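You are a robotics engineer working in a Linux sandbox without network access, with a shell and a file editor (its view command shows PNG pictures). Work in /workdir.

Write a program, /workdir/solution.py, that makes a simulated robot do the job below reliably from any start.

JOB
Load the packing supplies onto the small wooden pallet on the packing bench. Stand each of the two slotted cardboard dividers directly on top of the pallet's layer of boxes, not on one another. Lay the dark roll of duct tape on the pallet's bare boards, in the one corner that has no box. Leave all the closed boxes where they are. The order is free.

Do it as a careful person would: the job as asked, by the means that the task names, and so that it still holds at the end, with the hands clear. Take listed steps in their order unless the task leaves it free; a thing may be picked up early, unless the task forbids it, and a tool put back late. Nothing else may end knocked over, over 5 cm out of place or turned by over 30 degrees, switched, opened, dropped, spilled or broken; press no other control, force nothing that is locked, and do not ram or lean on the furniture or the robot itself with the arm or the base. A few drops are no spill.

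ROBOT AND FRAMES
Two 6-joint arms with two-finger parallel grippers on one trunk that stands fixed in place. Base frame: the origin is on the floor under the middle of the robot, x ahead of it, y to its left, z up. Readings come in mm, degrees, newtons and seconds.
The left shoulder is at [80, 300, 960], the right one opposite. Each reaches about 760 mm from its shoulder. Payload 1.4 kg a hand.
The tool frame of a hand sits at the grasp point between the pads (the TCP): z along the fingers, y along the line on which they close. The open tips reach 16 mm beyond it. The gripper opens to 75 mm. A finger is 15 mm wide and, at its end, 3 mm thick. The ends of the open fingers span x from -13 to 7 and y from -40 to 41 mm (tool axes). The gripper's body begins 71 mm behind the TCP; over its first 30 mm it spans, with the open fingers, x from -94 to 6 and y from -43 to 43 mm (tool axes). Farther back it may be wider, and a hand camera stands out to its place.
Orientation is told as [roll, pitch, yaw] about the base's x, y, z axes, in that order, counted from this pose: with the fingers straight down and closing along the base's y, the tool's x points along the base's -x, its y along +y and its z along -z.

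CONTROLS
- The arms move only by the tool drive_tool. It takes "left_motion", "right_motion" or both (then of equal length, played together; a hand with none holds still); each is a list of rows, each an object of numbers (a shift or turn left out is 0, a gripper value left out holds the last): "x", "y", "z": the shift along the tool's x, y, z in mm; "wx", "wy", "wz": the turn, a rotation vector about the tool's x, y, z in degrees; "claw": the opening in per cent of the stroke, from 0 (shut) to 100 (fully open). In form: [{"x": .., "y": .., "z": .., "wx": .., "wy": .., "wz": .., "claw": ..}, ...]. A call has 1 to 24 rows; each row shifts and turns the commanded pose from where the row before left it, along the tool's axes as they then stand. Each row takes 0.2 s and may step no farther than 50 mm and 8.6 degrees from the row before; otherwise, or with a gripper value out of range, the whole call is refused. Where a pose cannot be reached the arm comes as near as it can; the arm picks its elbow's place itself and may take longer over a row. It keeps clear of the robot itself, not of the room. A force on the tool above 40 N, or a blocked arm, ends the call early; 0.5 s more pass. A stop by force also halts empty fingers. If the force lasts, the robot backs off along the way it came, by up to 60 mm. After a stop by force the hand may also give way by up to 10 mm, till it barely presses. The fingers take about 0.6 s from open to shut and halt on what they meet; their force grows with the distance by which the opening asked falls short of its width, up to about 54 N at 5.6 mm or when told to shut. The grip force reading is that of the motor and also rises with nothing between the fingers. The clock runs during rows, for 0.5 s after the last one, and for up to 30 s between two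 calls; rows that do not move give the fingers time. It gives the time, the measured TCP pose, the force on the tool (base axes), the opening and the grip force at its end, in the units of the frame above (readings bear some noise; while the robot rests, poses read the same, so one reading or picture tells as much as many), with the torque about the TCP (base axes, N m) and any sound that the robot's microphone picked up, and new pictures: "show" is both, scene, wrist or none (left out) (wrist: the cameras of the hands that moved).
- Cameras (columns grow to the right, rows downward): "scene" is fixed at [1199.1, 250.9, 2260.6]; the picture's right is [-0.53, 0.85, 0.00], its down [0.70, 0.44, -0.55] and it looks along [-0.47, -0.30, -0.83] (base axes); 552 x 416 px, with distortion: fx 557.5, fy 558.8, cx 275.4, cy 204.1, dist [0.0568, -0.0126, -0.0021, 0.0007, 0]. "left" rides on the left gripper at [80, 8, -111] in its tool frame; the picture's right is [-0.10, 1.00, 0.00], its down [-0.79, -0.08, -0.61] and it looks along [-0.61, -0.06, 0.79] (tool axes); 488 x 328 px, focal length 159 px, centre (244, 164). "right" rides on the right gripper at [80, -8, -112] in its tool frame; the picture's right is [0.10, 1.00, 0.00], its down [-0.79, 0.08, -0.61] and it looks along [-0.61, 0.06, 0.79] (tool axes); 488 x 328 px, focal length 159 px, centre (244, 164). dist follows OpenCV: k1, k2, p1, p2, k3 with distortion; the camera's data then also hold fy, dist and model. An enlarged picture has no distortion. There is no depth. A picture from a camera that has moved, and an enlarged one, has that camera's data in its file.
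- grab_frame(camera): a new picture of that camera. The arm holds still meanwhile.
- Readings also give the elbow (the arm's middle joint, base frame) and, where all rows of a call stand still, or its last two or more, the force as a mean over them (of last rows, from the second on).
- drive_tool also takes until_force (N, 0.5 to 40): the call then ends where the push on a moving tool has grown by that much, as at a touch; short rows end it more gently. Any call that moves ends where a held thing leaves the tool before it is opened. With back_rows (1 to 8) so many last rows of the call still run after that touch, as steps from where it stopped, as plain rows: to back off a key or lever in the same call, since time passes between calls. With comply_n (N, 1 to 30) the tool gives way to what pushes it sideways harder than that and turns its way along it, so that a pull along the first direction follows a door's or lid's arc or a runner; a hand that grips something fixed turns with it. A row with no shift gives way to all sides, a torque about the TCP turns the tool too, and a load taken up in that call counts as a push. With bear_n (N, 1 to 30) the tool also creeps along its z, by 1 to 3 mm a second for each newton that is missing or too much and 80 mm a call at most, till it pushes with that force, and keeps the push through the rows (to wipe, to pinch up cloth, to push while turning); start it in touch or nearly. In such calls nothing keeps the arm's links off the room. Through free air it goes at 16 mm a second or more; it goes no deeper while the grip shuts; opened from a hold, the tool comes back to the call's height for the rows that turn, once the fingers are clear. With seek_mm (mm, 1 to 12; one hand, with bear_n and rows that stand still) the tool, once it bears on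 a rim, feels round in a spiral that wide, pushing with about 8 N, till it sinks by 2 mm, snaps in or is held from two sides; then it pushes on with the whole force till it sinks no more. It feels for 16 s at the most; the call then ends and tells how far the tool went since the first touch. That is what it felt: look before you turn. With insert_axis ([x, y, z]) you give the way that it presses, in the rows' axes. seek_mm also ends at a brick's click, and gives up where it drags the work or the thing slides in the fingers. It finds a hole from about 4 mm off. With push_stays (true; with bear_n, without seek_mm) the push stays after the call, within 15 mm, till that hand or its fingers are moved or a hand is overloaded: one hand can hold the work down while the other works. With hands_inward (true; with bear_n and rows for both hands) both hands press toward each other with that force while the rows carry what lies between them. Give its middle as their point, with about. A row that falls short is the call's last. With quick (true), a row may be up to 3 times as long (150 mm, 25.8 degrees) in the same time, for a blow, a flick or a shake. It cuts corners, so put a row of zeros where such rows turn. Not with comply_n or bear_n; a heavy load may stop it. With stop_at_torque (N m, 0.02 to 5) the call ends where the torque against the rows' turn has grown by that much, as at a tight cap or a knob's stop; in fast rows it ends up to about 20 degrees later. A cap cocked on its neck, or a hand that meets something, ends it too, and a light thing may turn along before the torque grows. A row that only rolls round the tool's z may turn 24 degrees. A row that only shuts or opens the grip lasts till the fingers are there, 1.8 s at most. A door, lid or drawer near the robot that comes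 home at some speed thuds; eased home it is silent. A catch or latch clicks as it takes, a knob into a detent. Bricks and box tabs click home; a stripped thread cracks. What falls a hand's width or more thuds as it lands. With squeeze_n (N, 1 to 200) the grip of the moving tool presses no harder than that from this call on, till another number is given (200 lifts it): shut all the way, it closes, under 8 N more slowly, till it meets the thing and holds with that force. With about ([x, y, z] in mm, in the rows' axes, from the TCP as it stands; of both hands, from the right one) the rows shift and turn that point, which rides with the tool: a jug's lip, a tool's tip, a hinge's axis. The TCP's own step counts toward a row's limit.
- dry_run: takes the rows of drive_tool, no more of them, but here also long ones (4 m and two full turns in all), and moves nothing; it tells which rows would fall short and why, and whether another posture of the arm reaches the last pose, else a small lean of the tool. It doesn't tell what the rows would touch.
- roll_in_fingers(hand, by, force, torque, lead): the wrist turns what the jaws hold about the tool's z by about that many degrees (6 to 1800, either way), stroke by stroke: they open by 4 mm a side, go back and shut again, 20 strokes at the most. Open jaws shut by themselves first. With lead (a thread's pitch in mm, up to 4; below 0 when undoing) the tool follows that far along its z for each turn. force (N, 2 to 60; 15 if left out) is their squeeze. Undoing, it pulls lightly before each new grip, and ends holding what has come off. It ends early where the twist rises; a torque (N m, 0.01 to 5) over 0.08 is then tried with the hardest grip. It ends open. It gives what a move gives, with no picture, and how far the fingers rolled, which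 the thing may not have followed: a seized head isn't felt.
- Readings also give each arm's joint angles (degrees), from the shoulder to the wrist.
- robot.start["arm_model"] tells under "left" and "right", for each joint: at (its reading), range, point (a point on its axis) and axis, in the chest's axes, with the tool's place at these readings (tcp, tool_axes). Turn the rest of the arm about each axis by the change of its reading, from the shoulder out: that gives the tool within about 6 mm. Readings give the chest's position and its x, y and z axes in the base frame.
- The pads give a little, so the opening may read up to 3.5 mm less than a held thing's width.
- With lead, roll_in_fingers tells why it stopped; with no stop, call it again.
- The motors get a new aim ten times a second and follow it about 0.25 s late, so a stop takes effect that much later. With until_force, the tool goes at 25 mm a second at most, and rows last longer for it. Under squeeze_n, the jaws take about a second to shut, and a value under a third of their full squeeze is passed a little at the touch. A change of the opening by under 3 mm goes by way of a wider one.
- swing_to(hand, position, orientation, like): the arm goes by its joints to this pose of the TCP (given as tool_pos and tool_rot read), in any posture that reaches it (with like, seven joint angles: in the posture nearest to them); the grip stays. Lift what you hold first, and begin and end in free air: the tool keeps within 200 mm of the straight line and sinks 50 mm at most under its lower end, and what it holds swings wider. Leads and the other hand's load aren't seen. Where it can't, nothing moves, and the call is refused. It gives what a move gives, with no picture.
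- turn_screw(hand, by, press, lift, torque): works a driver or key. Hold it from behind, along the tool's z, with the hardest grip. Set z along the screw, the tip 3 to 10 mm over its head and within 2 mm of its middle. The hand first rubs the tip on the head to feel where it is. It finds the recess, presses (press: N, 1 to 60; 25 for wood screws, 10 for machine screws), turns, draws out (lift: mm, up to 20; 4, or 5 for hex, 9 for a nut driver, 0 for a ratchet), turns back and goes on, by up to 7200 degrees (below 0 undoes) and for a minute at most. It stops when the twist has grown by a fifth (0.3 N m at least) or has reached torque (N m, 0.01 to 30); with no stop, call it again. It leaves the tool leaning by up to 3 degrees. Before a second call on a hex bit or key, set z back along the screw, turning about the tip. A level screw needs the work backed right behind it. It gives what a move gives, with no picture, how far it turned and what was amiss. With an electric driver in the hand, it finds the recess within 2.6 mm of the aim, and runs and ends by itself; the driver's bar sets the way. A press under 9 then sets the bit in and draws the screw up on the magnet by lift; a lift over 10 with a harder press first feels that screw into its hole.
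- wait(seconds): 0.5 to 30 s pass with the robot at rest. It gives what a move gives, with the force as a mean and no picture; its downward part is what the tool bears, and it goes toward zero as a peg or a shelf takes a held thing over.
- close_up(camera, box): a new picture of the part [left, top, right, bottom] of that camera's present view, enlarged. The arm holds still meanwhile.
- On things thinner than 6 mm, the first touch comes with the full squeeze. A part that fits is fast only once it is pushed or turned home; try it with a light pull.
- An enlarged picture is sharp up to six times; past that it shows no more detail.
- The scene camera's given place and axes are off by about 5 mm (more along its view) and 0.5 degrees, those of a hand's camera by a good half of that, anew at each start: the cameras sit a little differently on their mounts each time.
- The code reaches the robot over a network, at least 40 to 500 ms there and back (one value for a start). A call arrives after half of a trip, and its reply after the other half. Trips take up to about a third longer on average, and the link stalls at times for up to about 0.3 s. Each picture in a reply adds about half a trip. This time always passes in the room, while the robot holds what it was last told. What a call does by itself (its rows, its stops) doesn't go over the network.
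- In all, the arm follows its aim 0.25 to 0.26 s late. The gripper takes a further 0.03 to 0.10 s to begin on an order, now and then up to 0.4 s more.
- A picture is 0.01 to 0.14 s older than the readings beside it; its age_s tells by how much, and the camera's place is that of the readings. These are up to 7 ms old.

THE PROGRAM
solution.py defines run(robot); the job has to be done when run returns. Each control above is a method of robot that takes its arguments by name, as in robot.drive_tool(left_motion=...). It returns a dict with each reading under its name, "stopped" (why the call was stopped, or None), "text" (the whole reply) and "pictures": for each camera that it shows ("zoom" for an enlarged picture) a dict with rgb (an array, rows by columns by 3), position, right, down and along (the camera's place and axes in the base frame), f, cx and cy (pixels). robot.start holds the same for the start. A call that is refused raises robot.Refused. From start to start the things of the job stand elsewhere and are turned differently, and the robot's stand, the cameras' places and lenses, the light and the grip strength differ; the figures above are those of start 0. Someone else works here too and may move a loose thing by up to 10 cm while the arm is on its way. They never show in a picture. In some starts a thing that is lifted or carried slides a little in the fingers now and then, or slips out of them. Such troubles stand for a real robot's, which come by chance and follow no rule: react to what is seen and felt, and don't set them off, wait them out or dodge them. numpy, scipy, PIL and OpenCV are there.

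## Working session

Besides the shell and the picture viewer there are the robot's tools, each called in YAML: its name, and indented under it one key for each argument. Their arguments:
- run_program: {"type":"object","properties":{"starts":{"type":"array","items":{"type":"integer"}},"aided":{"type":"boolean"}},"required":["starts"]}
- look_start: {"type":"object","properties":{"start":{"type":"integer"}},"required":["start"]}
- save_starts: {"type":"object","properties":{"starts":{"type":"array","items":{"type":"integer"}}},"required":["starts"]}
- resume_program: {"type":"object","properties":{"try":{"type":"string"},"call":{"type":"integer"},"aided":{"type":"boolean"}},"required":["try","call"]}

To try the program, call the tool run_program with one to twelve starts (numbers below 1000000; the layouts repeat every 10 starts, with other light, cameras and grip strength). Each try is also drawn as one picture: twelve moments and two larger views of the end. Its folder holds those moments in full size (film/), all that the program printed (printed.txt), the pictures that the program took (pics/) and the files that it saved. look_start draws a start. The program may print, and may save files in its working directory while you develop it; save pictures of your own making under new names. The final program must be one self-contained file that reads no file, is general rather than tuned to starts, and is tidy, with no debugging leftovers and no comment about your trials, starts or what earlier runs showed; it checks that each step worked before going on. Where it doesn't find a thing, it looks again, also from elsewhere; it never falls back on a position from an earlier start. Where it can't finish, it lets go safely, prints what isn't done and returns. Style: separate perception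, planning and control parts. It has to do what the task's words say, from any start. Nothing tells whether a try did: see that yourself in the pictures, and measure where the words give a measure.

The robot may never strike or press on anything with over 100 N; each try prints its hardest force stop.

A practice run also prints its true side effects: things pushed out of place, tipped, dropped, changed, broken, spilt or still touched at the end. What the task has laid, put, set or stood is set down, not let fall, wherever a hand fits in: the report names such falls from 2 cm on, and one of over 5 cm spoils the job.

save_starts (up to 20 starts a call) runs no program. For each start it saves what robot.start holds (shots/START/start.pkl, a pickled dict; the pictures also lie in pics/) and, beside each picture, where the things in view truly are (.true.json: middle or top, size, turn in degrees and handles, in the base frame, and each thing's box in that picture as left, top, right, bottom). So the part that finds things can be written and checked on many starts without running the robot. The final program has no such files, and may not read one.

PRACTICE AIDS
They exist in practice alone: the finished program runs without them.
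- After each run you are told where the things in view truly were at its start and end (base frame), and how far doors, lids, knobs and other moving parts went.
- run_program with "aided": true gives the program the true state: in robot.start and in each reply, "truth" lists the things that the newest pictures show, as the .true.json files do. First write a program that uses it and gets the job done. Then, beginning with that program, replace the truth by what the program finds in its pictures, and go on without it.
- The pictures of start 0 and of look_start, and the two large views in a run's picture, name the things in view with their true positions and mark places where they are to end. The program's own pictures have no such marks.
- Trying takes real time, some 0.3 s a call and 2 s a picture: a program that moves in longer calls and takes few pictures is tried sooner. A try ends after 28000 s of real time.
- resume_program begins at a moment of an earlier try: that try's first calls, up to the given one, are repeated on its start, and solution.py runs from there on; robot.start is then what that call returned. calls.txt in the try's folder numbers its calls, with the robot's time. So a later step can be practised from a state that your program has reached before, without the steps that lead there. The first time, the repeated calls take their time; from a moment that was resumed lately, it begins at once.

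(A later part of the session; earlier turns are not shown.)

```bash
cd /workdir; grep -v "^[0-9]* \(measure\|rough\|learn\)" runs/015_start55/debug.txt | cut -c1-220
```

```text
0 new way False
0 route right [ 277. -353.  954.] [ 233. -446. 1064.] [ 259. -537. 1240.]
7 new way False
7 route left [ 357.  361. 1019.] [ 259.  537. 1240.]
13 pallet [ 655.  -299.3 1071.8] 0.08 (-1, 1)
13 new way False
13 route right [ 350. -300. 1280.]
28 sight 0 layer <[ 646.8 -294.7 1029.1] yaw -0.3 tilt 4.5 s 0.92 n 91> moved [ -8.1   4.5 -42.8] tcp in thing [-311.4    1.7  226.5]
28 new way False
28 route right [ 259. -537. 1240.]
36 pallet [ 663.3 -301.1 1069.1] 0.08 (-1, 1)
36 new way False
36 route left [ 265.   95. 1280.]
41 sight 2 layer <[ 658.5 -311.6 1115. ] yaw -0.4 tilt 3.8 s 0.48 n 110> moved [ -4.9 -10.5  45.9] tcp in thing [-385.8  393.7  198. ]
41 new way False
41 route left [ 244.  117. 1280.]
45 sight 3 layer <[ 660.5 -308.3 1116.9] yaw -0.2 tilt 3.8 s 0.42 n 110> moved [-2.8 -7.2 47.9] tcp in thing [-412.6  417.6  201.7]
45 new way False
45 route left [ 259.  537. 1240.]
52 pallet [ 663.3 -301.1 1069.1] 0.08 (-1, 1)
52 survey divider True [ 572.8  178.3 1009.7] -0; divider True [572.8 178.3 859.7] -0; tape True [780.9 198.4 966.1] 0;
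52 plan divider [ 572.8  178.3 1009.7] right [-40. -41. 118.] pitch 95.00 [ 663.5 -441.1 1069.1] 0.08
70 new way False
70 route right [ 339. -338. 1223.] [ 406.  137. 1158.]
79 sight 9 divider <[ 586.6  178.8 1021.4] yaw 0.5 tilt 1.5 s 0.91 n 39> moved [13.8  0.5 11.7] tcp in thing [-179.5  -37.   133. ]
79 plan divider [ 575.8  179.6 1010.9] right [-40. -41. 118.] pitch 95.00 [ 663.5 -441.1 1069.1] 0.08
84 new way False
84 route right [ 409.  137. 1159.]
86 sight 11 divider <[ 578.8  176.9 1011.5] yaw 0.3 tilt 0.2 s 0.89 n 37> moved [ 3.  -2.7  0.6] tcp in thing [-169.   -36.7  140.3]
91 sight 12 divider <[ 574.7  180.9 1011.4] yaw 0.5 tilt 0.6 s 0.82 n 39> moved [-1.7  1.1  0.1] tcp in thing [-114.9  -43.2  122.2]
99 sight 13 divider <[ 577.6  181.9 1013.9] yaw 0.3 tilt 0.3 s 0.84 n 27> moved [0.8 1.2 1.4] tcp in thing [-39.3 -42.6 117.9]
99 grip miss [ 0.7 -1.6 -0.1] [ 0.1 -0.   0.1] thing [ 577.5  181.4 1013. ]
99 TRUE ([570.0, 180.0, 1085.0], -90.0, 0) ([570.0, 179.0, 935.0], -90.0, 0)
104 grip 0.70 53.90
109 sight 14 divider <[ 578.2  180.6 1039.2] yaw 0.3 tilt 0.5 s 0.88 n 25> moved [-0.6 -1.1  0.8] tcp in thing [-39.  -41.4 117. ]
109 held 0.70 0.51 [-39.  -41.4 117. ] pitch 95.09 95.00
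109 route right [ 536.   98. 1220.] [ 625. -483. 1218.]
120 sight 15 divider <[ 655.9 -444.2 1096.9] yaw -0.7 tilt 2.9 s 0.90 n 26> moved [-5.1 -0.4 -3.1] tcp in thing [-39.  -41.  118.4]
120 held 0.70 2.94 [-39.  -41.  118.4] pitch 97.57 95.00
120 hover [-20.6 -14.8  25.3] 3.66
133 sight 17 divider <[ 660.9 -444.1 1104.6] yaw -2.9 tilt 1.5 s 0.89 n 26> moved [-0.5  0.  -0.2] tcp in thing [-38.7 -40.9 118.6]
133 held 0.70 1.47 [-38.7 -40.9 118.6] pitch 97.70 95.00
133 hover [-2.9 -3.  35.9] 1.29
139 sight 19 divider <[ 660.1 -441.7 1093.2] yaw -0.6 tilt 2.4 s 0.89 n 26> moved [ 0.2 -0.4 -0.1] tcp in thing [-38.5 -40.8 118.8]
139 held 0.70 2.44 [-38.5 -40.8 118.8] pitch 97.54 95.00
139 hover [-3.5 -0.1 24.2] 2.39
153 down True [-8.2 -1.6  0.2]
153 TRUE ([653.0, -436.0, 1149.0], -90.0, 3) ([570.0, 179.0, 935.0], -90.0, 0)
160 new way False
160 route right [ 259. -537. 1240.]
164 survey divider True [ 653.8 -442.6 1065. ] 0; divider True [572.4 177.9 860.7] 0; tape True [780.7 198.4 966.5] 0;
164 plan divider [572.4 177.9 860.7] right [-52. -41. 118.] pitch 80.00 [ 723.2 -191.  1069.1] 0.08
169 new way False
169 route right [ 331. -404. 1198.] [ 406.  136. 1009.]
180 sight 24 divider <[585.5 168.4 860.1] yaw 0.0 tilt 0.8 s 0.86 n 50> moved [13.1 -9.5 -0.6] tcp in thing [-183.   -28.2  144.3]
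180 plan divider [574.5 177.5 861. ] right [-52. -41. 118.] pitch 80.00 [ 723.2 -191.  1069.1] 0.08
184 new way False
184 route right [ 409.  134. 1010.]
185 sight 25 divider <[576.6 174.9 861.3] yaw 0.8 tilt 0.5 s 0.91 n 49> moved [ 2.1 -2.6  0.4] tcp in thing [-170.3  -38.3  136.8]
190 sight 26 divider <[574.  178.9 861.7] yaw 1.2 tilt 0.4 s 0.81 n 49> moved [-0.8  1.9  0.3] tcp in thing [-112.8  -43.4  118.9]
197 sight 27 divider <[576.  178.5 862.7] yaw 1.0 tilt 0.7 s 0.77 n 39> moved [0.9 1.  0.9] tcp in thing [-53.4 -42.3 117.2]
197 grip miss [-1.4 -1.3 -0.8] [ 0.5 -0.3 -0.1] thing [576.4 178.5 862.5]
197 TRUE ([647.0, -437.0, 1145.0], -90.0, 0) ([570.0, 179.0, 935.0], -90.0, 0)
202 grip 0.70 54.10
208 sight 28 divider <[566.1 176.6 877.3] yaw -0.2 tilt 5.0 s 0.85 n 26> moved [-12.6  -1.2  -7.7] tcp in thing [-50.4 -40.7 121.8]
208 held 0.70 5.02 [-50.4 -40.7 121.8] pitch 84.87 84.87
208 route right [ 498.  114. 1100.] [ 496.   30. 1215.] [ 565.  -59. 1231.] [ 673. -232. 1223.]
220 sight 29 divider <[ 761.5 -167.9 1137.2] yaw 4.4 tilt 14.5 s 0.20 n 38> moved [29.8  5.3 11.2] tcp in thing [-62.6 -40.1 126.4]
220 held 0.70 5.32 [-50.4 -40.7 121.8] pitch 84.87 84.87
220 hover [ 8.7 17.4 57.3] 5.32
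228 PRINT Setback: the right hand fell short of its way.
228 TRUE ([647.0, -439.0, 1145.0], -89.0, 0) ([648.0, -184.0, 1175.0], -89.0, 52)
228 sight 31 divider <[ 745.8 -205.  1120.3] yaw -0.9 tilt 8.4 s 0.20 n 35> moved [ 21.  -23.1  -1.6] tcp in thing [-59.2 -37.1 124. ]
228 held 1.10 3.75 [-50.4 -40.7 121.8] pitch 84.87 84.87
228 new way False
228 route right [ 673. -232. 1223.]
232 PRINT Setback: the right hand was stopped: stopped in row 1 (right hand): the arm was blocked; the commanded pose is now the measured one.
232 TRUE ([647.0, -440.0, 1145.0], -89.0, 0) ([647.0, -181.0, 1177.0], -88.0, 51)
232 sight 32 divider <[ 719.8 -185.2 1124.7] yaw 0.4 tilt 1.7 s 0.37 n 27> moved [ -5.5 -11.7  -4.1] tcp in thing [-53.6 -37.3 118.5]
232 held 0.70 5.16 [-50.4 -40.7 121.8] pitch 84.87 84.87
232 new way False
232 route right [ 673. -232. 1223.]
237 sight 33 divider <[ 715.6 -175.1 1126.3] yaw 4.3 tilt 6.0 s 0.28 n 26> moved [-9.6  2.5  1. ] tcp in thing [-39.4 -39.1 122. ]
237 held 0.70 4.07 [-50.4 -40.7 121.8] pitch 84.87 84.87
237 hover [ 2.2 13.5 55.8] 4.07
246 PRINT Setback: the right hand was stopped: stopped in row 3 (right hand): the arm was blocked; the commanded pose is now the measured one.
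246 TRUE ([647.0, -440.0, 1145.0], -89.0, 0) ([648.0, -181.0, 1177.0], -88.0, 50)
246 sight 35 divider <[ 738.5 -182.5 1130.3] yaw 0.1 tilt 5.9 s 0.25 n 35> moved [11.5 -8.8  1. ] tcp in thing [-56.5 -38.2 121.8]
246 held 0.70 5.03 [-50.4 -40.7 121.8] pitch 84.87 84.87
246 new way False
246 route right [ 518.   31. 1228.] [ 499.   60. 1200.] [ 527.  137. 1017.]
258 sight 36 divider <[568.1 178.4 942.4] yaw 3.5 tilt 2.6 s 0.27 n 30> moved [-13.3   1.4  15.4] tcp in thing [-45.4 -40.4 103.9]
258 held 0.70 3.39 [-50.4 -40.7 121.8] pitch 84.87 84.87
258 hover [ 5.  -1.3 64.6] 3.39
269 PRINT Setback: the right hand was stopped: stopped in row 2 (right hand): the arm was blocked; the commanded pose is now the measured one.
269 TRUE ([646.0, -440.0, 1145.0], -89.0, 0) ([516.0, 177.0, 975.0], -91.0, 52)
282 new way False
282 route right [ 404.   14. 1079.] [ 259. -537. 1240.]
292 survey divider True [ 653.1 -445.4 1065. ] 1; divider True [506.9 190.3 858.9] 32; tape True [780.8 198.5 966.4] 0;
292 plan divider [506.9 190.3 858.9] right [-40.  41. 118.] pitch 85.00 [ 723.2 -211.  1069.1] 0.08
306 new way False
306 route right [ 343.  136. 1005.]
316 sight 44 divider <[508.8 188.2 859.2] yaw 32.1 tilt 1.0 s 0.79 n 40> moved [ 1.9 -2.1  0.4] tcp in thing [-165.2   39.7  147.4]
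316 plan divider [506.5 189.4 858.2] right [-40.  41. 118.] pitch 85.00 [ 723.2 -211.  1069.1] 0.08
320 new way False
320 route right [ 342.  134. 1005.]
321 sight 45 divider <[507.4 190.7 858.3] yaw 32.4 tilt 0.9 s 0.79 n 41> moved [0.9 1.3 0. ] tcp in thing [-168.6   40.3  146.2]
327 sight 46 divider <[499.3 158.5 831.7] yaw 28.2 tilt 2.4 s 0.44 n 36> moved [ -7.4 -31.  -25.5] tcp in thing [-101.8   56.1  139.8]
335 PRINT Setback: the divider is not where it was.
335 new way False
335 route right [ 259. -537. 1240.]
345 survey divider True [ 653.  -445.1 1065.2] 1; divider True [572.6 202.6 857.7] 30; tape True [780.8 198.5 966.6] 0;
345 plan divider [572.6 202.6 857.7] right [-40.  41. 118.] pitch 85.00 [ 723.2 -211.  1069.1] 0.08
357 new way False
357 route right [ 348. -391. 1188.] [ 407.  154. 1005.]
368 sight 52 divider <[571.  205.4 858.4] yaw 30.6 tilt 0.7 s 0.74 n 42> moved [-1.6  2.8  0.6] tcp in thing [-171.5   37.2  146.8]
368 plan divider [572.  202.6 857.1] right [-40. -41. 118.] pitch 85.00 [ 723.2 -211.  1069.1] 0.08
372 new way False
372 route right [ 448.   83. 1004.]
373 sight 53 divider <[573.1 199.6 854.8] yaw 30.4 tilt 0.2 s 0.83 n 39> moved [ 1.  -3.  -2.3] tcp in thing [-165.5  -36.8  151.1]
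380 sight 54 divider <[573.  205.7 858.9] yaw 30.8 tilt 0.5 s 0.84 n 47> moved [1.1 3.1 1.6] tcp in thing [-116.1  -43.6  119. ]
388 sight 55 divider <[571.8 205.2 861. ] yaw 30.4 tilt 0.7 s 0.82 n 28> moved [-1.4  1.3  3.4] tcp in thing [-41.  -42.7 114.4]
391 sight 56 divider <[572.6 206.8 860.8] yaw 30.5 tilt 0.1 s 0.81 n 28> moved [-1.9  1.6  0.8] tcp in thing [-40.1 -41.8 116.4]
391 grip miss [-0.1 -0.8 -1.6] [ 0.5 -1.4  0.4] thing [574.2 205.3 860.3]
391 TRUE ([646.0, -440.0, 1145.0], -89.0, 0) ([569.0, 204.0, 935.0], -60.0, 0)
396 grip 0.70 54.20
402 sight 57 divider <[572.1 202.5 887.4] yaw 30.1 tilt 0.9 s 0.88 n 25> moved [ 0.9 -1.3 -1.3] tcp in thing [-39.1 -40.6 118.2]
402 held 0.70 0.93 [-39.1 -40.6 118.2] pitch 85.80 85.80
402 route right [ 572.  123. 1062.] [ 571.   55. 1234.] [ 684. -252. 1219.]
412 sight 58 divider <[ 717.5 -211.6 1101.4] yaw -1.3 tilt 3.9 s 0.80 n 25> moved [-7.1 -0.6 -3.7] tcp in thing [-39.6 -40.8 119.1]
412 held 0.70 3.87 [-39.6 -40.8 119.1] pitch 89.54 88.00
412 hover [-16.3  -5.4  34.3] 5.17
419 sight 60 divider <[ 721.5 -211.6 1101.6] yaw 0.0 tilt 1.2 s 0.84 n 25> moved [ 0.1  0.5 -0.8] tcp in thing [-39.7 -40.7 120. ]
419 held 0.70 1.17 [-39.7 -40.7 120. ] pitch 89.48 88.00
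419 hover [-2.  -1.8 33.4] 1.08
426 sight 62 divider <[ 712.5 -208.7 1090.6] yaw 1.3 tilt 3.8 s 0.87 n 25> moved [-0.5  0.   0.1] tcp in thing [-40.  -40.9 119.6]
426 held 0.70 3.85 [-40.  -40.9 119.6] pitch 89.85 88.00
426 hover [-10.7   2.3  21.9] 3.78
441 down True [ 2.   0.  -2.1]
441 TRUE ([646.0, -440.0, 1145.0], -89.0, 0) ([720.0, -210.0, 1146.0], -90.0, 1)
448 new way False
448 route right [ 493. -353. 1215.] [ 259. -537. 1240.]
454 survey divider True [ 653.1 -445.4 1065. ] 1; divider True [ 727.  -213.1 1066.3] 0; tape True [780.6 198.5 966.8] 0;
454 plan tape [780.6 198.5 966.8] left [-11.6   1.6  49.7] pitch 76.00 None None
460 new way False
460 route left [ 413.  442. 1202.] [ 695.  210. 1112.]
467 sight 67 tape <[779.7 196.5 988.3] yaw -0.5 tilt 3.8 s 0.91 n 69> moved [-0.9 -2.  21.5] tcp in thing [-76.1  11.  127.4]
467 plan tape [770.3 199.8 963.5] left [-21.7   3.1  51.1] pitch 70.00 None None
473 new way False
473 route left [ 674.  213. 1109.]
474 sight 69 tape <[771.1 200.4 964.6] yaw 0.0 tilt 0.5 s 0.91 n 69> moved [0.7 0.6 1.2] tcp in thing [-96.3  13.  145.5]
482 sight 70 tape <[769.  200.7 962.2] yaw 0.1 tilt 0.3 s 0.97 n 31> moved [-1.2  0.9 -1.3] tcp in thing [-42.5   6.1  81.7]
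493 sight 71 tape <[770.5 200.4 965.3] yaw 0.1 tilt 0.2 s 0.95 n 30> moved [-0.2  0.6  1.4] tcp in thing [-21.5   2.6  53. ]
500 sight 72 tape <[770.8 197.9 963.7] yaw -0.2 tilt 0.4 s 0.95 n 30> moved [ 0.  -2.  -0.7] tcp in thing [-21.5   3.3  67. ]
506 sight 73 tape <[769.6 199.4 963.8] yaw -0.1 tilt 0.2 s 0.93 n 30> moved [-0.6 -0.4 -0. ] tcp in thing [-23.6   2.6  53.1]
506 grip miss [-1.9 -0.4  2.1] [ 0.1  0.7 -0. ] thing [770.3 199.7 964. ]
506 TRUE ([776.0, 200.0, 994.0], -90.0, 0)
510 grip 0.00 38.80
531 new way False
531 route left [ 587.  307. 1206.] [ 259.  537. 1240.]
539 survey divider True [ 653.1 -445.2 1065.1] 1; divider True [ 726.7 -212.8 1066.7] 0; tape True [756.3 202.2 966.6] 0;
539 plan tape [756.3 202.2 966.6] left [ -8.5 -43.9  47.3] pitch 72.00 [525.  -96.3 959.1] -29.92
545 new way False
545 route left [ 374.  443. 1225.] [ 676.  178. 1109.]
552 sight 77 tape <[747.9 203.5 964. ] yaw 0.7 tilt 0.6 s 0.93 n 63> moved [-8.5  1.3 -2.6] tcp in thing [-73.7 -23.  142.5]
552 plan tape [747.2 203.9 961.7] left [ -9.3 -43.7  46.6] pitch 70.00 [525.  -96.3 959.1] -29.92
556 new way False
556 route left [ 666.  180. 1103.]
557 sight 78 tape <[747.1 204.2 962.8] yaw 0.6 tilt 0.3 s 0.84 n 67> moved [-0.1  0.3  1.1] tcp in thing [-79.4 -23.9 130.7]
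564 sight 79 tape <[745.2 203.9 960.1] yaw 0.4 tilt 0.6 s 0.97 n 24> moved [-1.9 -0.1 -1.8] tcp in thing [-26.7 -39.5  85.8]
575 sight 80 tape <[746.7 203.5 962.3] yaw 0.6 tilt 0.3 s 0.95 n 30> moved [-0.5 -0.4  0.1] tcp in thing [ -8.9 -40.2  65.2]
580 sight 81 tape <[746.3 207.1 963. ] yaw 1.1 tilt 0.4 s 0.87 n 30> moved [0.1 3.1 1.2] tcp in thing [ -9.3 -47.   43.5]
584 sight 82 tape <[745.2 205.  961.2] yaw 0.7 tilt 0.4 s 0.90 n 30> moved [-0.3  0.6 -0.4] tcp in thing [ -7.  -46.8  45.1]
584 grip miss [ 2.3 -3.1 -1.4] [-0.3  0.6 -0.9] thing [744.8 204.5 961.2]
584 TRUE ([752.0, 204.0, 994.0], -89.0, 0)
588 grip 24.10 54.60
596 PRINT Setback: the left hand was stopped: stopped in row 1 (left hand): the held thing left the tool; the commanded pose is now the measured one.
596 TRUE ([740.0, 205.0, 994.0], -91.0, 0)
601 new way False
601 route left [ 591.  294. 1205.] [ 259.  537. 1240.]
609 survey divider True [ 653.1 -445.2 1065.1] 1; divider True [ 726.7 -212.8 1066.7] 0; tape True [743.6 203.4 967.4] 1;
609 plan tape [743.6 203.4 967.4] left [-10.  -43.6  46.6] pitch 70.00 [525.  -96.3 959.1] -24.92
614 new way False
614 route left [ 416.  414. 1197.] [ 663.  180. 1109.]
622 sight 86 tape <[734.7 202.2 960.6] yaw 1.4 tilt 0.4 s 0.95 n 62> moved [-8.9 -1.2 -6.8] tcp in thing [-73.2 -19.4 151.2]
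622 plan tape [735.8 204.6 962.6] left [-11.  -43.4  45.3] pitch 66.00 [525.  -96.3 959.1] -24.92
625 new way False
625 route left [ 654.  181. 1103.]
626 sight 87 tape <[736.  204.7 962.9] yaw 1.6 tilt 0.3 s 0.94 n 67> moved [0.2 0.1 0.3] tcp in thing [-82.5 -20.8 141.2]
633 sight 88 tape <[733.6 204.6 961.4] yaw 1.6 tilt 0.5 s 0.95 n 27> moved [-2.1  0.  -1.1] tcp in thing [-29.2 -37.4  84.3]
639 sight 89 tape <[735.3 204.7 962.7] yaw 1.7 tilt 0.3 s 0.95 n 30> moved [-0.5  0.1 -0.3] tcp in thing [-10.1 -43.7  68.5]
646 sight 90 tape <[735.2 207.5 964.3] yaw 2.1 tilt 0.3 s 0.91 n 30> moved [-0.1  2.9  1.7] tcp in thing [-12.4 -46.5  43.4]
646 grip miss [-1.4 -3.  -1.9] [ 0.1  0.3 -0.4] thing [734.5 205.  962.6]
646 TRUE ([740.0, 205.0, 994.0], -91.0, 0)
651 grip 23.00 53.90
657 sight 91 tape <[727.8 201.9 982.3] yaw 1.4 tilt 2.5 s 0.93 n 30> moved [-1.8 -6.  -2.1] tcp in thing [-10.2 -41.3  45.6]
657 held 22.70 2.47 [-10.2 -41.3  45.6] pitch 64.74 64.74
657 route left [ 533.   62. 1034.] [ 474.  -11. 1066.] [ 498. -129. 1070.]
666 sight 92 tape <[ 523.1 -100.1 1024.5] yaw -24.9 tilt 0.6 s 0.85 n 30> moved [-1.1 -1.4  0.5] tcp in thing [-10.  -40.8  45.3]
666 held 22.70 0.58 [-10.  -40.8  45.3] pitch 64.13 64.13
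666 hover [ 7.1  1.2 67.1] 0.79
671 sight 94 tape <[ 526.1  -96.3 1023.1] yaw -24.5 tilt 0.6 s 0.86 n 30> moved [ 0.   0.1 -0.6] tcp in thing [-10.1 -40.9  46. ]
671 held 22.70 0.58 [-10.1 -40.9  46. ] pitch 64.38 64.38
671 hover [ 1.7  0.2 64.4] 0.60
678 sight 96 tape <[525.3 -95.  995.9] yaw -24.6 tilt 0.2 s 0.78 n 30> moved [ 0.  -0.1  0.2] tcp in thing [-10.1 -41.   45.6]
678 held 22.70 0.16 [-10.1 -41.   45.6] pitch 64.12 64.12
678 hover [-0.4  1.6 37.2] 0.13
694 down True [ 2.8 -1.8  0.5]
694 TRUE ([523.0, -96.0, 985.0], -118.0, 1)
700 new way False
700 route left [ 441.   34. 1107.] [ 259.  537. 1240.]
710 survey divider True [ 653.1 -445.2 1065.1] 1; divider True [ 726.7 -212.8 1066.7] 0; tape True [527.7 -99.1 957.2] -25;
710 PRINT Done: both dividers stand on the boxes and the tape lies in the free corner.
```

View /workdir/runs/015_start55/film.png

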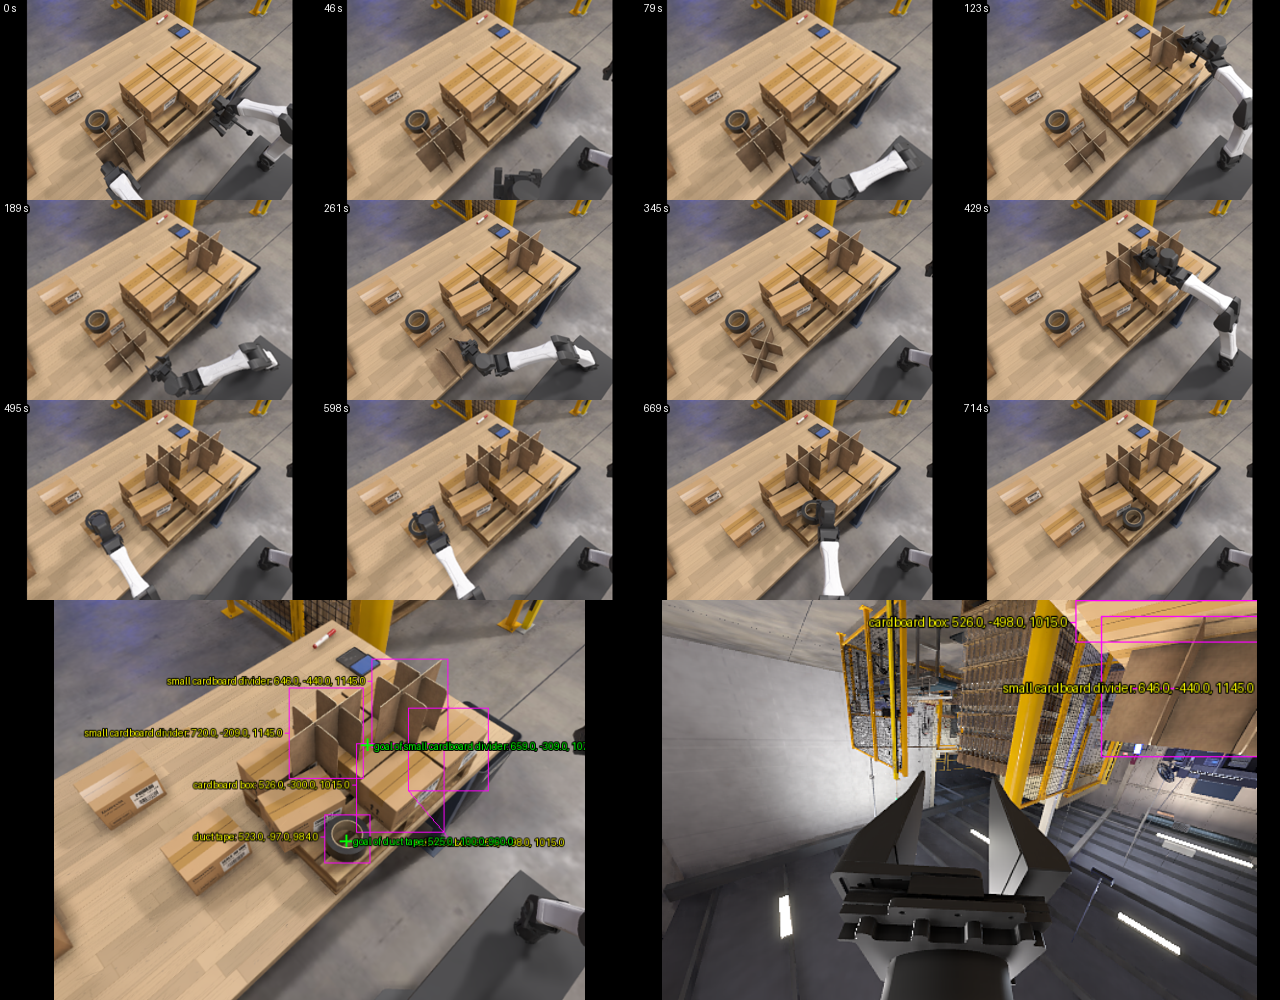

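```bash
cd /workdir && awk '$1>200 && $1<285' runs/015_start55/moves.txt | cut -c1-250; ls runs/015_start55/film; python3 - <<'E'
import cv2,numpy as np
d='/workdir/runs/015_start55/'
ims=[cv2.imread(d+f'fit{k:03d}.jpg') for k in (28,29,30,31,34,36)]
ims=[cv2.resize(i,(552,400)) for i in ims]
cv2.imwrite('/workdir/dev/v.png',np.vstack([np.hstack(ims[:3]),np.hstack(ims[3:])]))
E
```

```text
201.6 right n1 true [524.4 135.7 979.8] aim [526.7 137.  973.9] op 0.7 F [-2.4, -1.6, 2.1] q [53.33, 49.88, 67.23, -6.11, 141.22, 15.74] lead [-0.1, 1.21, -1.25, 0.71, 0.04, 0.22]  []
206.1 right n4 true [525.1 135.6 991. ] aim [524.4 139.7 995.2] op 0.7 F [-0.9, -2.6, -0.8] q [53.74, 49.96, 66.95, -9.23, 143.1, 12.26] lead [0.39, 0.49, -0.78, -1.24, 0.71, -0.35]  []
208.1 right n5 true [ 526.3  137.3 1003.3] aim [ 527.9  139.2 1022. ] op 0.7 F [0.3, -0.1, -3.2] q [53.43, 49.77, 62.01, -0.61, 142.06, 15.57] lead [-0.12, -0.98, -1.38, 0.46, -0.48, 0.49]  []
212.3 right n5 true [ 496.9  115.1 1100.6] aim [ 494.7  114.9 1118.7] op 0.7 F [-4.0, -6.0, -6.2] q [55.07, 40.92, 54.39, 18.01, 146.02, 18.9] lead [0.23, -0.55, -2.23, 1.23, 0.47, 0.58]  []
214.4 right n6 true [ 495.1   26.4 1221.6] aim [ 493.2   24.4 1228.3] op 0.7 F [1.5, 1.7, -1.2] q [44.33, 20.42, 58.15, 28.71, 120.38, 10.27] lead [-0.06, -0.41, -0.65, 0.52, -0.23, -0.06]  []
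216.6 right n5 true [ 553.7  -48.3 1236.4] aim [ 566.6  -59.7 1231.2] op 0.7 F [-10.7, -4.1, -6.5] q [34.9, 25.33, 48.39, 32.68, 122.66, 10.25] lead [-1.32, 1.57, -0.73, -1.01, 1.52, -0.64]  []
219.5 right n9 true [ 675.  -223.2 1241.4] aim [ 682.2 -248.6 1213. ] op 0.7 F [-12.0, 2.8, -4.9] q [7.37, 31.27, 47.87, 16.36, 95.26, 6.22] lead [-1.46, 1.51, 0.58, 1.89, 2.57, -3.87]  []
224.9 right n2 true [ 674.8 -227.7 1241.5] aim [ 676.7 -252.7 1214. ] op 0.9 F [-2.7, 3.8, -0.1] q [6.96, 31.29, 47.54, 16.93, 95.24, 6.13] lead [-1.24, 0.86, 0.51, 3.54, 2.8, -4.67]  []
226.5 right n3 true [ 673.6 -228.6 1240.5] aim [ 670.8 -257.6 1198.6] op 0.9 F [1.0, 4.2, 1.5] q [6.96, 31.34, 46.99, 18.11, 95.42, 5.9] lead [-1.58, 0.78, 0.84, 6.7, 2.43, -5.86]  []
227.7 right n2 true [ 671.4 -230.6 1239.4] aim [ 666.1 -259.1 1188.2] op 1.1 F [8.5, 5.0, 8.3] q [6.64, 31.07, 46.88, 19.27, 94.76, 5.87] lead [-1.66, 1.11, 0.55, 8.84, 1.97, -5.6]  []
232.3 right n1 true [ 669.7 -224.7 1244.2] aim [ 669.7 -224.7 1244.2] op 0.7 F [-0.6, 1.1, -0.5] q [7.04, 30.03, 48.87, 16.84, 94.3, 6.47] lead [0.0, 0.0, 0.0, 0.0, 0.0, 0.0] stopped in row 1 (right hand): the arm was blocked; the commanded pose is n
236.6 right n2 true [ 670.3 -225.9 1242.2] aim [ 678.1 -232.6 1202.6] op 0.7 F [0.4, 0.7, 4.5] q [7.19, 30.52, 47.95, 17.89, 95.08, 5.48] lead [0.06, 2.06, 1.16, 2.11, 2.16, -2.89]  []
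242.0 right n2 true [ 670.7 -226.8 1241.8] aim [ 673.3 -239.7 1204.6] op 0.9 F [4.7, 3.3, 5.7] q [7.05, 30.74, 47.5, 18.33, 94.83, 5.35] lead [-0.8, 1.15, 1.21, 3.79, 0.61, -3.56]  []
244.0 right n5 true [ 670.1 -227.3 1240.6] aim [ 676.9 -241.  1176.4] op 1.1 F [3.1, 3.5, 9.0] q [7.21, 30.27, 48.69, 17.45, 95.43, 4.77] lead [-0.38, 3.03, 1.26, 5.6, 2.29, -5.03]  []
246.1 right n3 true [ 670.3 -223.3 1244.9] aim [ 670.3 -223.3 1244.9] op 0.7 F [-3.2, 0.5, -1.3] q [7.45, 30.24, 48.62, 16.62, 95.25, 5.96] lead [0.0, 0.0, 0.0, 0.0, 0.0, 0.0] stopped in row 3 (right hand): the arm was blocked; the commanded pose is 
254.5 right n12 true [ 524.2   29.6 1202.6] aim [ 518.2   30.  1218.8] op 0.7 F [3.1, 2.9, 2.0] q [42.93, 23.7, 60.74, 20.05, 121.61, 7.56] lead [0.39, -1.73, 0.87, -1.88, -0.22, 0.23]  []
255.8 right n2 true [ 500.    56.  1195.7] aim [ 496.8   63.3 1208.3] op 0.7 F [2.1, 2.5, 1.5] q [50.27, 27.03, 59.79, 16.39, 137.89, 8.65] lead [0.7, -0.1, -0.7, -2.12, -0.05, 0.27]  []
258.3 right n8 true [ 526.7  130.7 1045. ] aim [ 523.   145.1 1023.7] op 0.7 F [-1.3, -2.4, 4.6] q [53.42, 45.33, 68.22, -14.22, 142.76, 9.24] lead [0.92, 2.83, -1.31, 0.3, -0.57, 0.66]  []
263.7 right n2 true [ 530.   130.  1044.4] aim [ 524.2  143.4 1014. ] op 0.7 F [0.4, -0.5, 6.1] q [52.98, 45.43, 67.77, -13.36, 142.03, 10.21] lead [0.56, 2.02, -0.47, 3.85, -2.81, 2.35]  []
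265.8 right n6 true [ 528.6  136.2 1044.4] aim [519.  152.9 983.4] op 0.7 F [1.4, 0.4, 9.3] q [53.55, 46.7, 65.57, -12.41, 142.56, 9.12] lead [1.02, 4.41, -0.04, 4.46, -2.77, 2.37]  []
267.6 right n4 true [ 528.2  136.4 1043.3] aim [515.5 151.4 962.4] op 0.7 F [0.0, -0.4, 13.6] q [53.63, 46.75, 66.01, -13.29, 142.76, 9.05] lead [1.02, 5.19, 0.94, 5.94, -3.38, 3.19]  []
269.4 right n2 true [ 530.6  132.8 1049.4] aim [ 530.6  132.8 1049.4] op 0.7 F [1.0, 0.7, 0.9] q [53.41, 46.61, 65.78, -14.21, 143.54, 8.48] lead [0.0, 0.0, 0.0, 0.0, 0.0, 0.0] stopped in row 2 (right hand): the arm was blocked; the commanded pose is
271.3 right n2 true [ 530.1  133.6 1045.7] aim [ 530.6  132.8 1041.4] op 0.7 F [2.5, 2.2, 2.9] q [53.42, 46.59, 66.61, -15.0, 143.14, 8.59] lead [-0.01, 0.39, 0.35, -0.77, 0.4, -0.11]  []
272.8 right n2 true [ 530.3  133.8 1045.9] aim [ 530.6  132.8 1033.4] op 0.7 F [2.9, 3.2, 3.9] q [53.4, 46.53, 67.61, -17.29, 143.08, 8.52] lead [0.01, 0.88, 0.46, -0.01, 0.45, -0.04]  []
274.1 right n2 true [ 530.4  133.8 1045.5] aim [ 530.6  132.8 1025.4] op 0.7 F [0.6, 0.2, 4.1] q [53.43, 46.6, 68.13, -18.68, 143.25, 8.46] lead [-0.02, 1.28, 0.96, -0.12, 0.29, 0.02]  []
275.4 right n2 true [ 530.2  133.7 1045. ] aim [ 530.6  132.8 1017.4] op 0.7 F [0.2, 0.3, 5.4] q [53.44, 46.57, 68.98, -20.45, 143.31, 8.44] lead [-0.04, 1.84, 1.06, 0.17, 0.23, 0.04]  []
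276.9 right n1 true [ 530.2  136.2 1038. ] aim [ 530.6  132.8 1017.4] op 50.2 F [0.6, 0.8, 2.4] q [53.51, 47.2, 69.66, -21.96, 142.98, 8.68] lead [-0.11, 1.21, 0.39, 1.69, 0.56, -0.2]  []
278.4 right n3 true [ 505.3  139.1 1011.7] aim [ 506.2  134.5 1016.3] op 50.4 F [0.9, 1.4, -0.2] q [55.79, 45.78, 75.51, -22.28, 144.36, 9.04] lead [-0.11, -0.35, -0.32, 0.5, 1.18, -0.38]  []
280.1 right n3 true [ 488.4  134.3 1029. ] aim [ 487.5  130.7 1042.6] op 50.4 F [5.5, 8.9, -0.5] q [57.36, 42.29, 78.44, -22.93, 147.31, 9.11] lead [0.07, -1.15, 0.19, -1.25, 0.93, -0.83]  []
281.7 right n3 true [ 468.   134.1 1043.9] aim [ 467.   130.2 1057.8] op 50.4 F [6.8, 9.6, -0.4] q [59.35, 38.85, 82.15, -25.29, 149.11, 8.96] lead [0.1, -1.01, 0.03, -1.57, 1.18, -1.13]  []
284.7 right n8 true [ 408.7   13.6 1084.8] aim [ 406.1    8.6 1088.7] op 50.4 F [1.0, 2.7, 0.8] q [50.57, 4.7, 98.12, 19.15, 123.01, 24.37] lead [0.13, -0.95, 0.14, 1.02, 1.03, 0.92]  []
00_0s.png
01_46s.png
02_79s.png
03_123s.png
04_189s.png
05_261s.png
06_345s.png
07_429s.png
08_495s.png
09_598s.png
10_669s.png
11_714s.png
```

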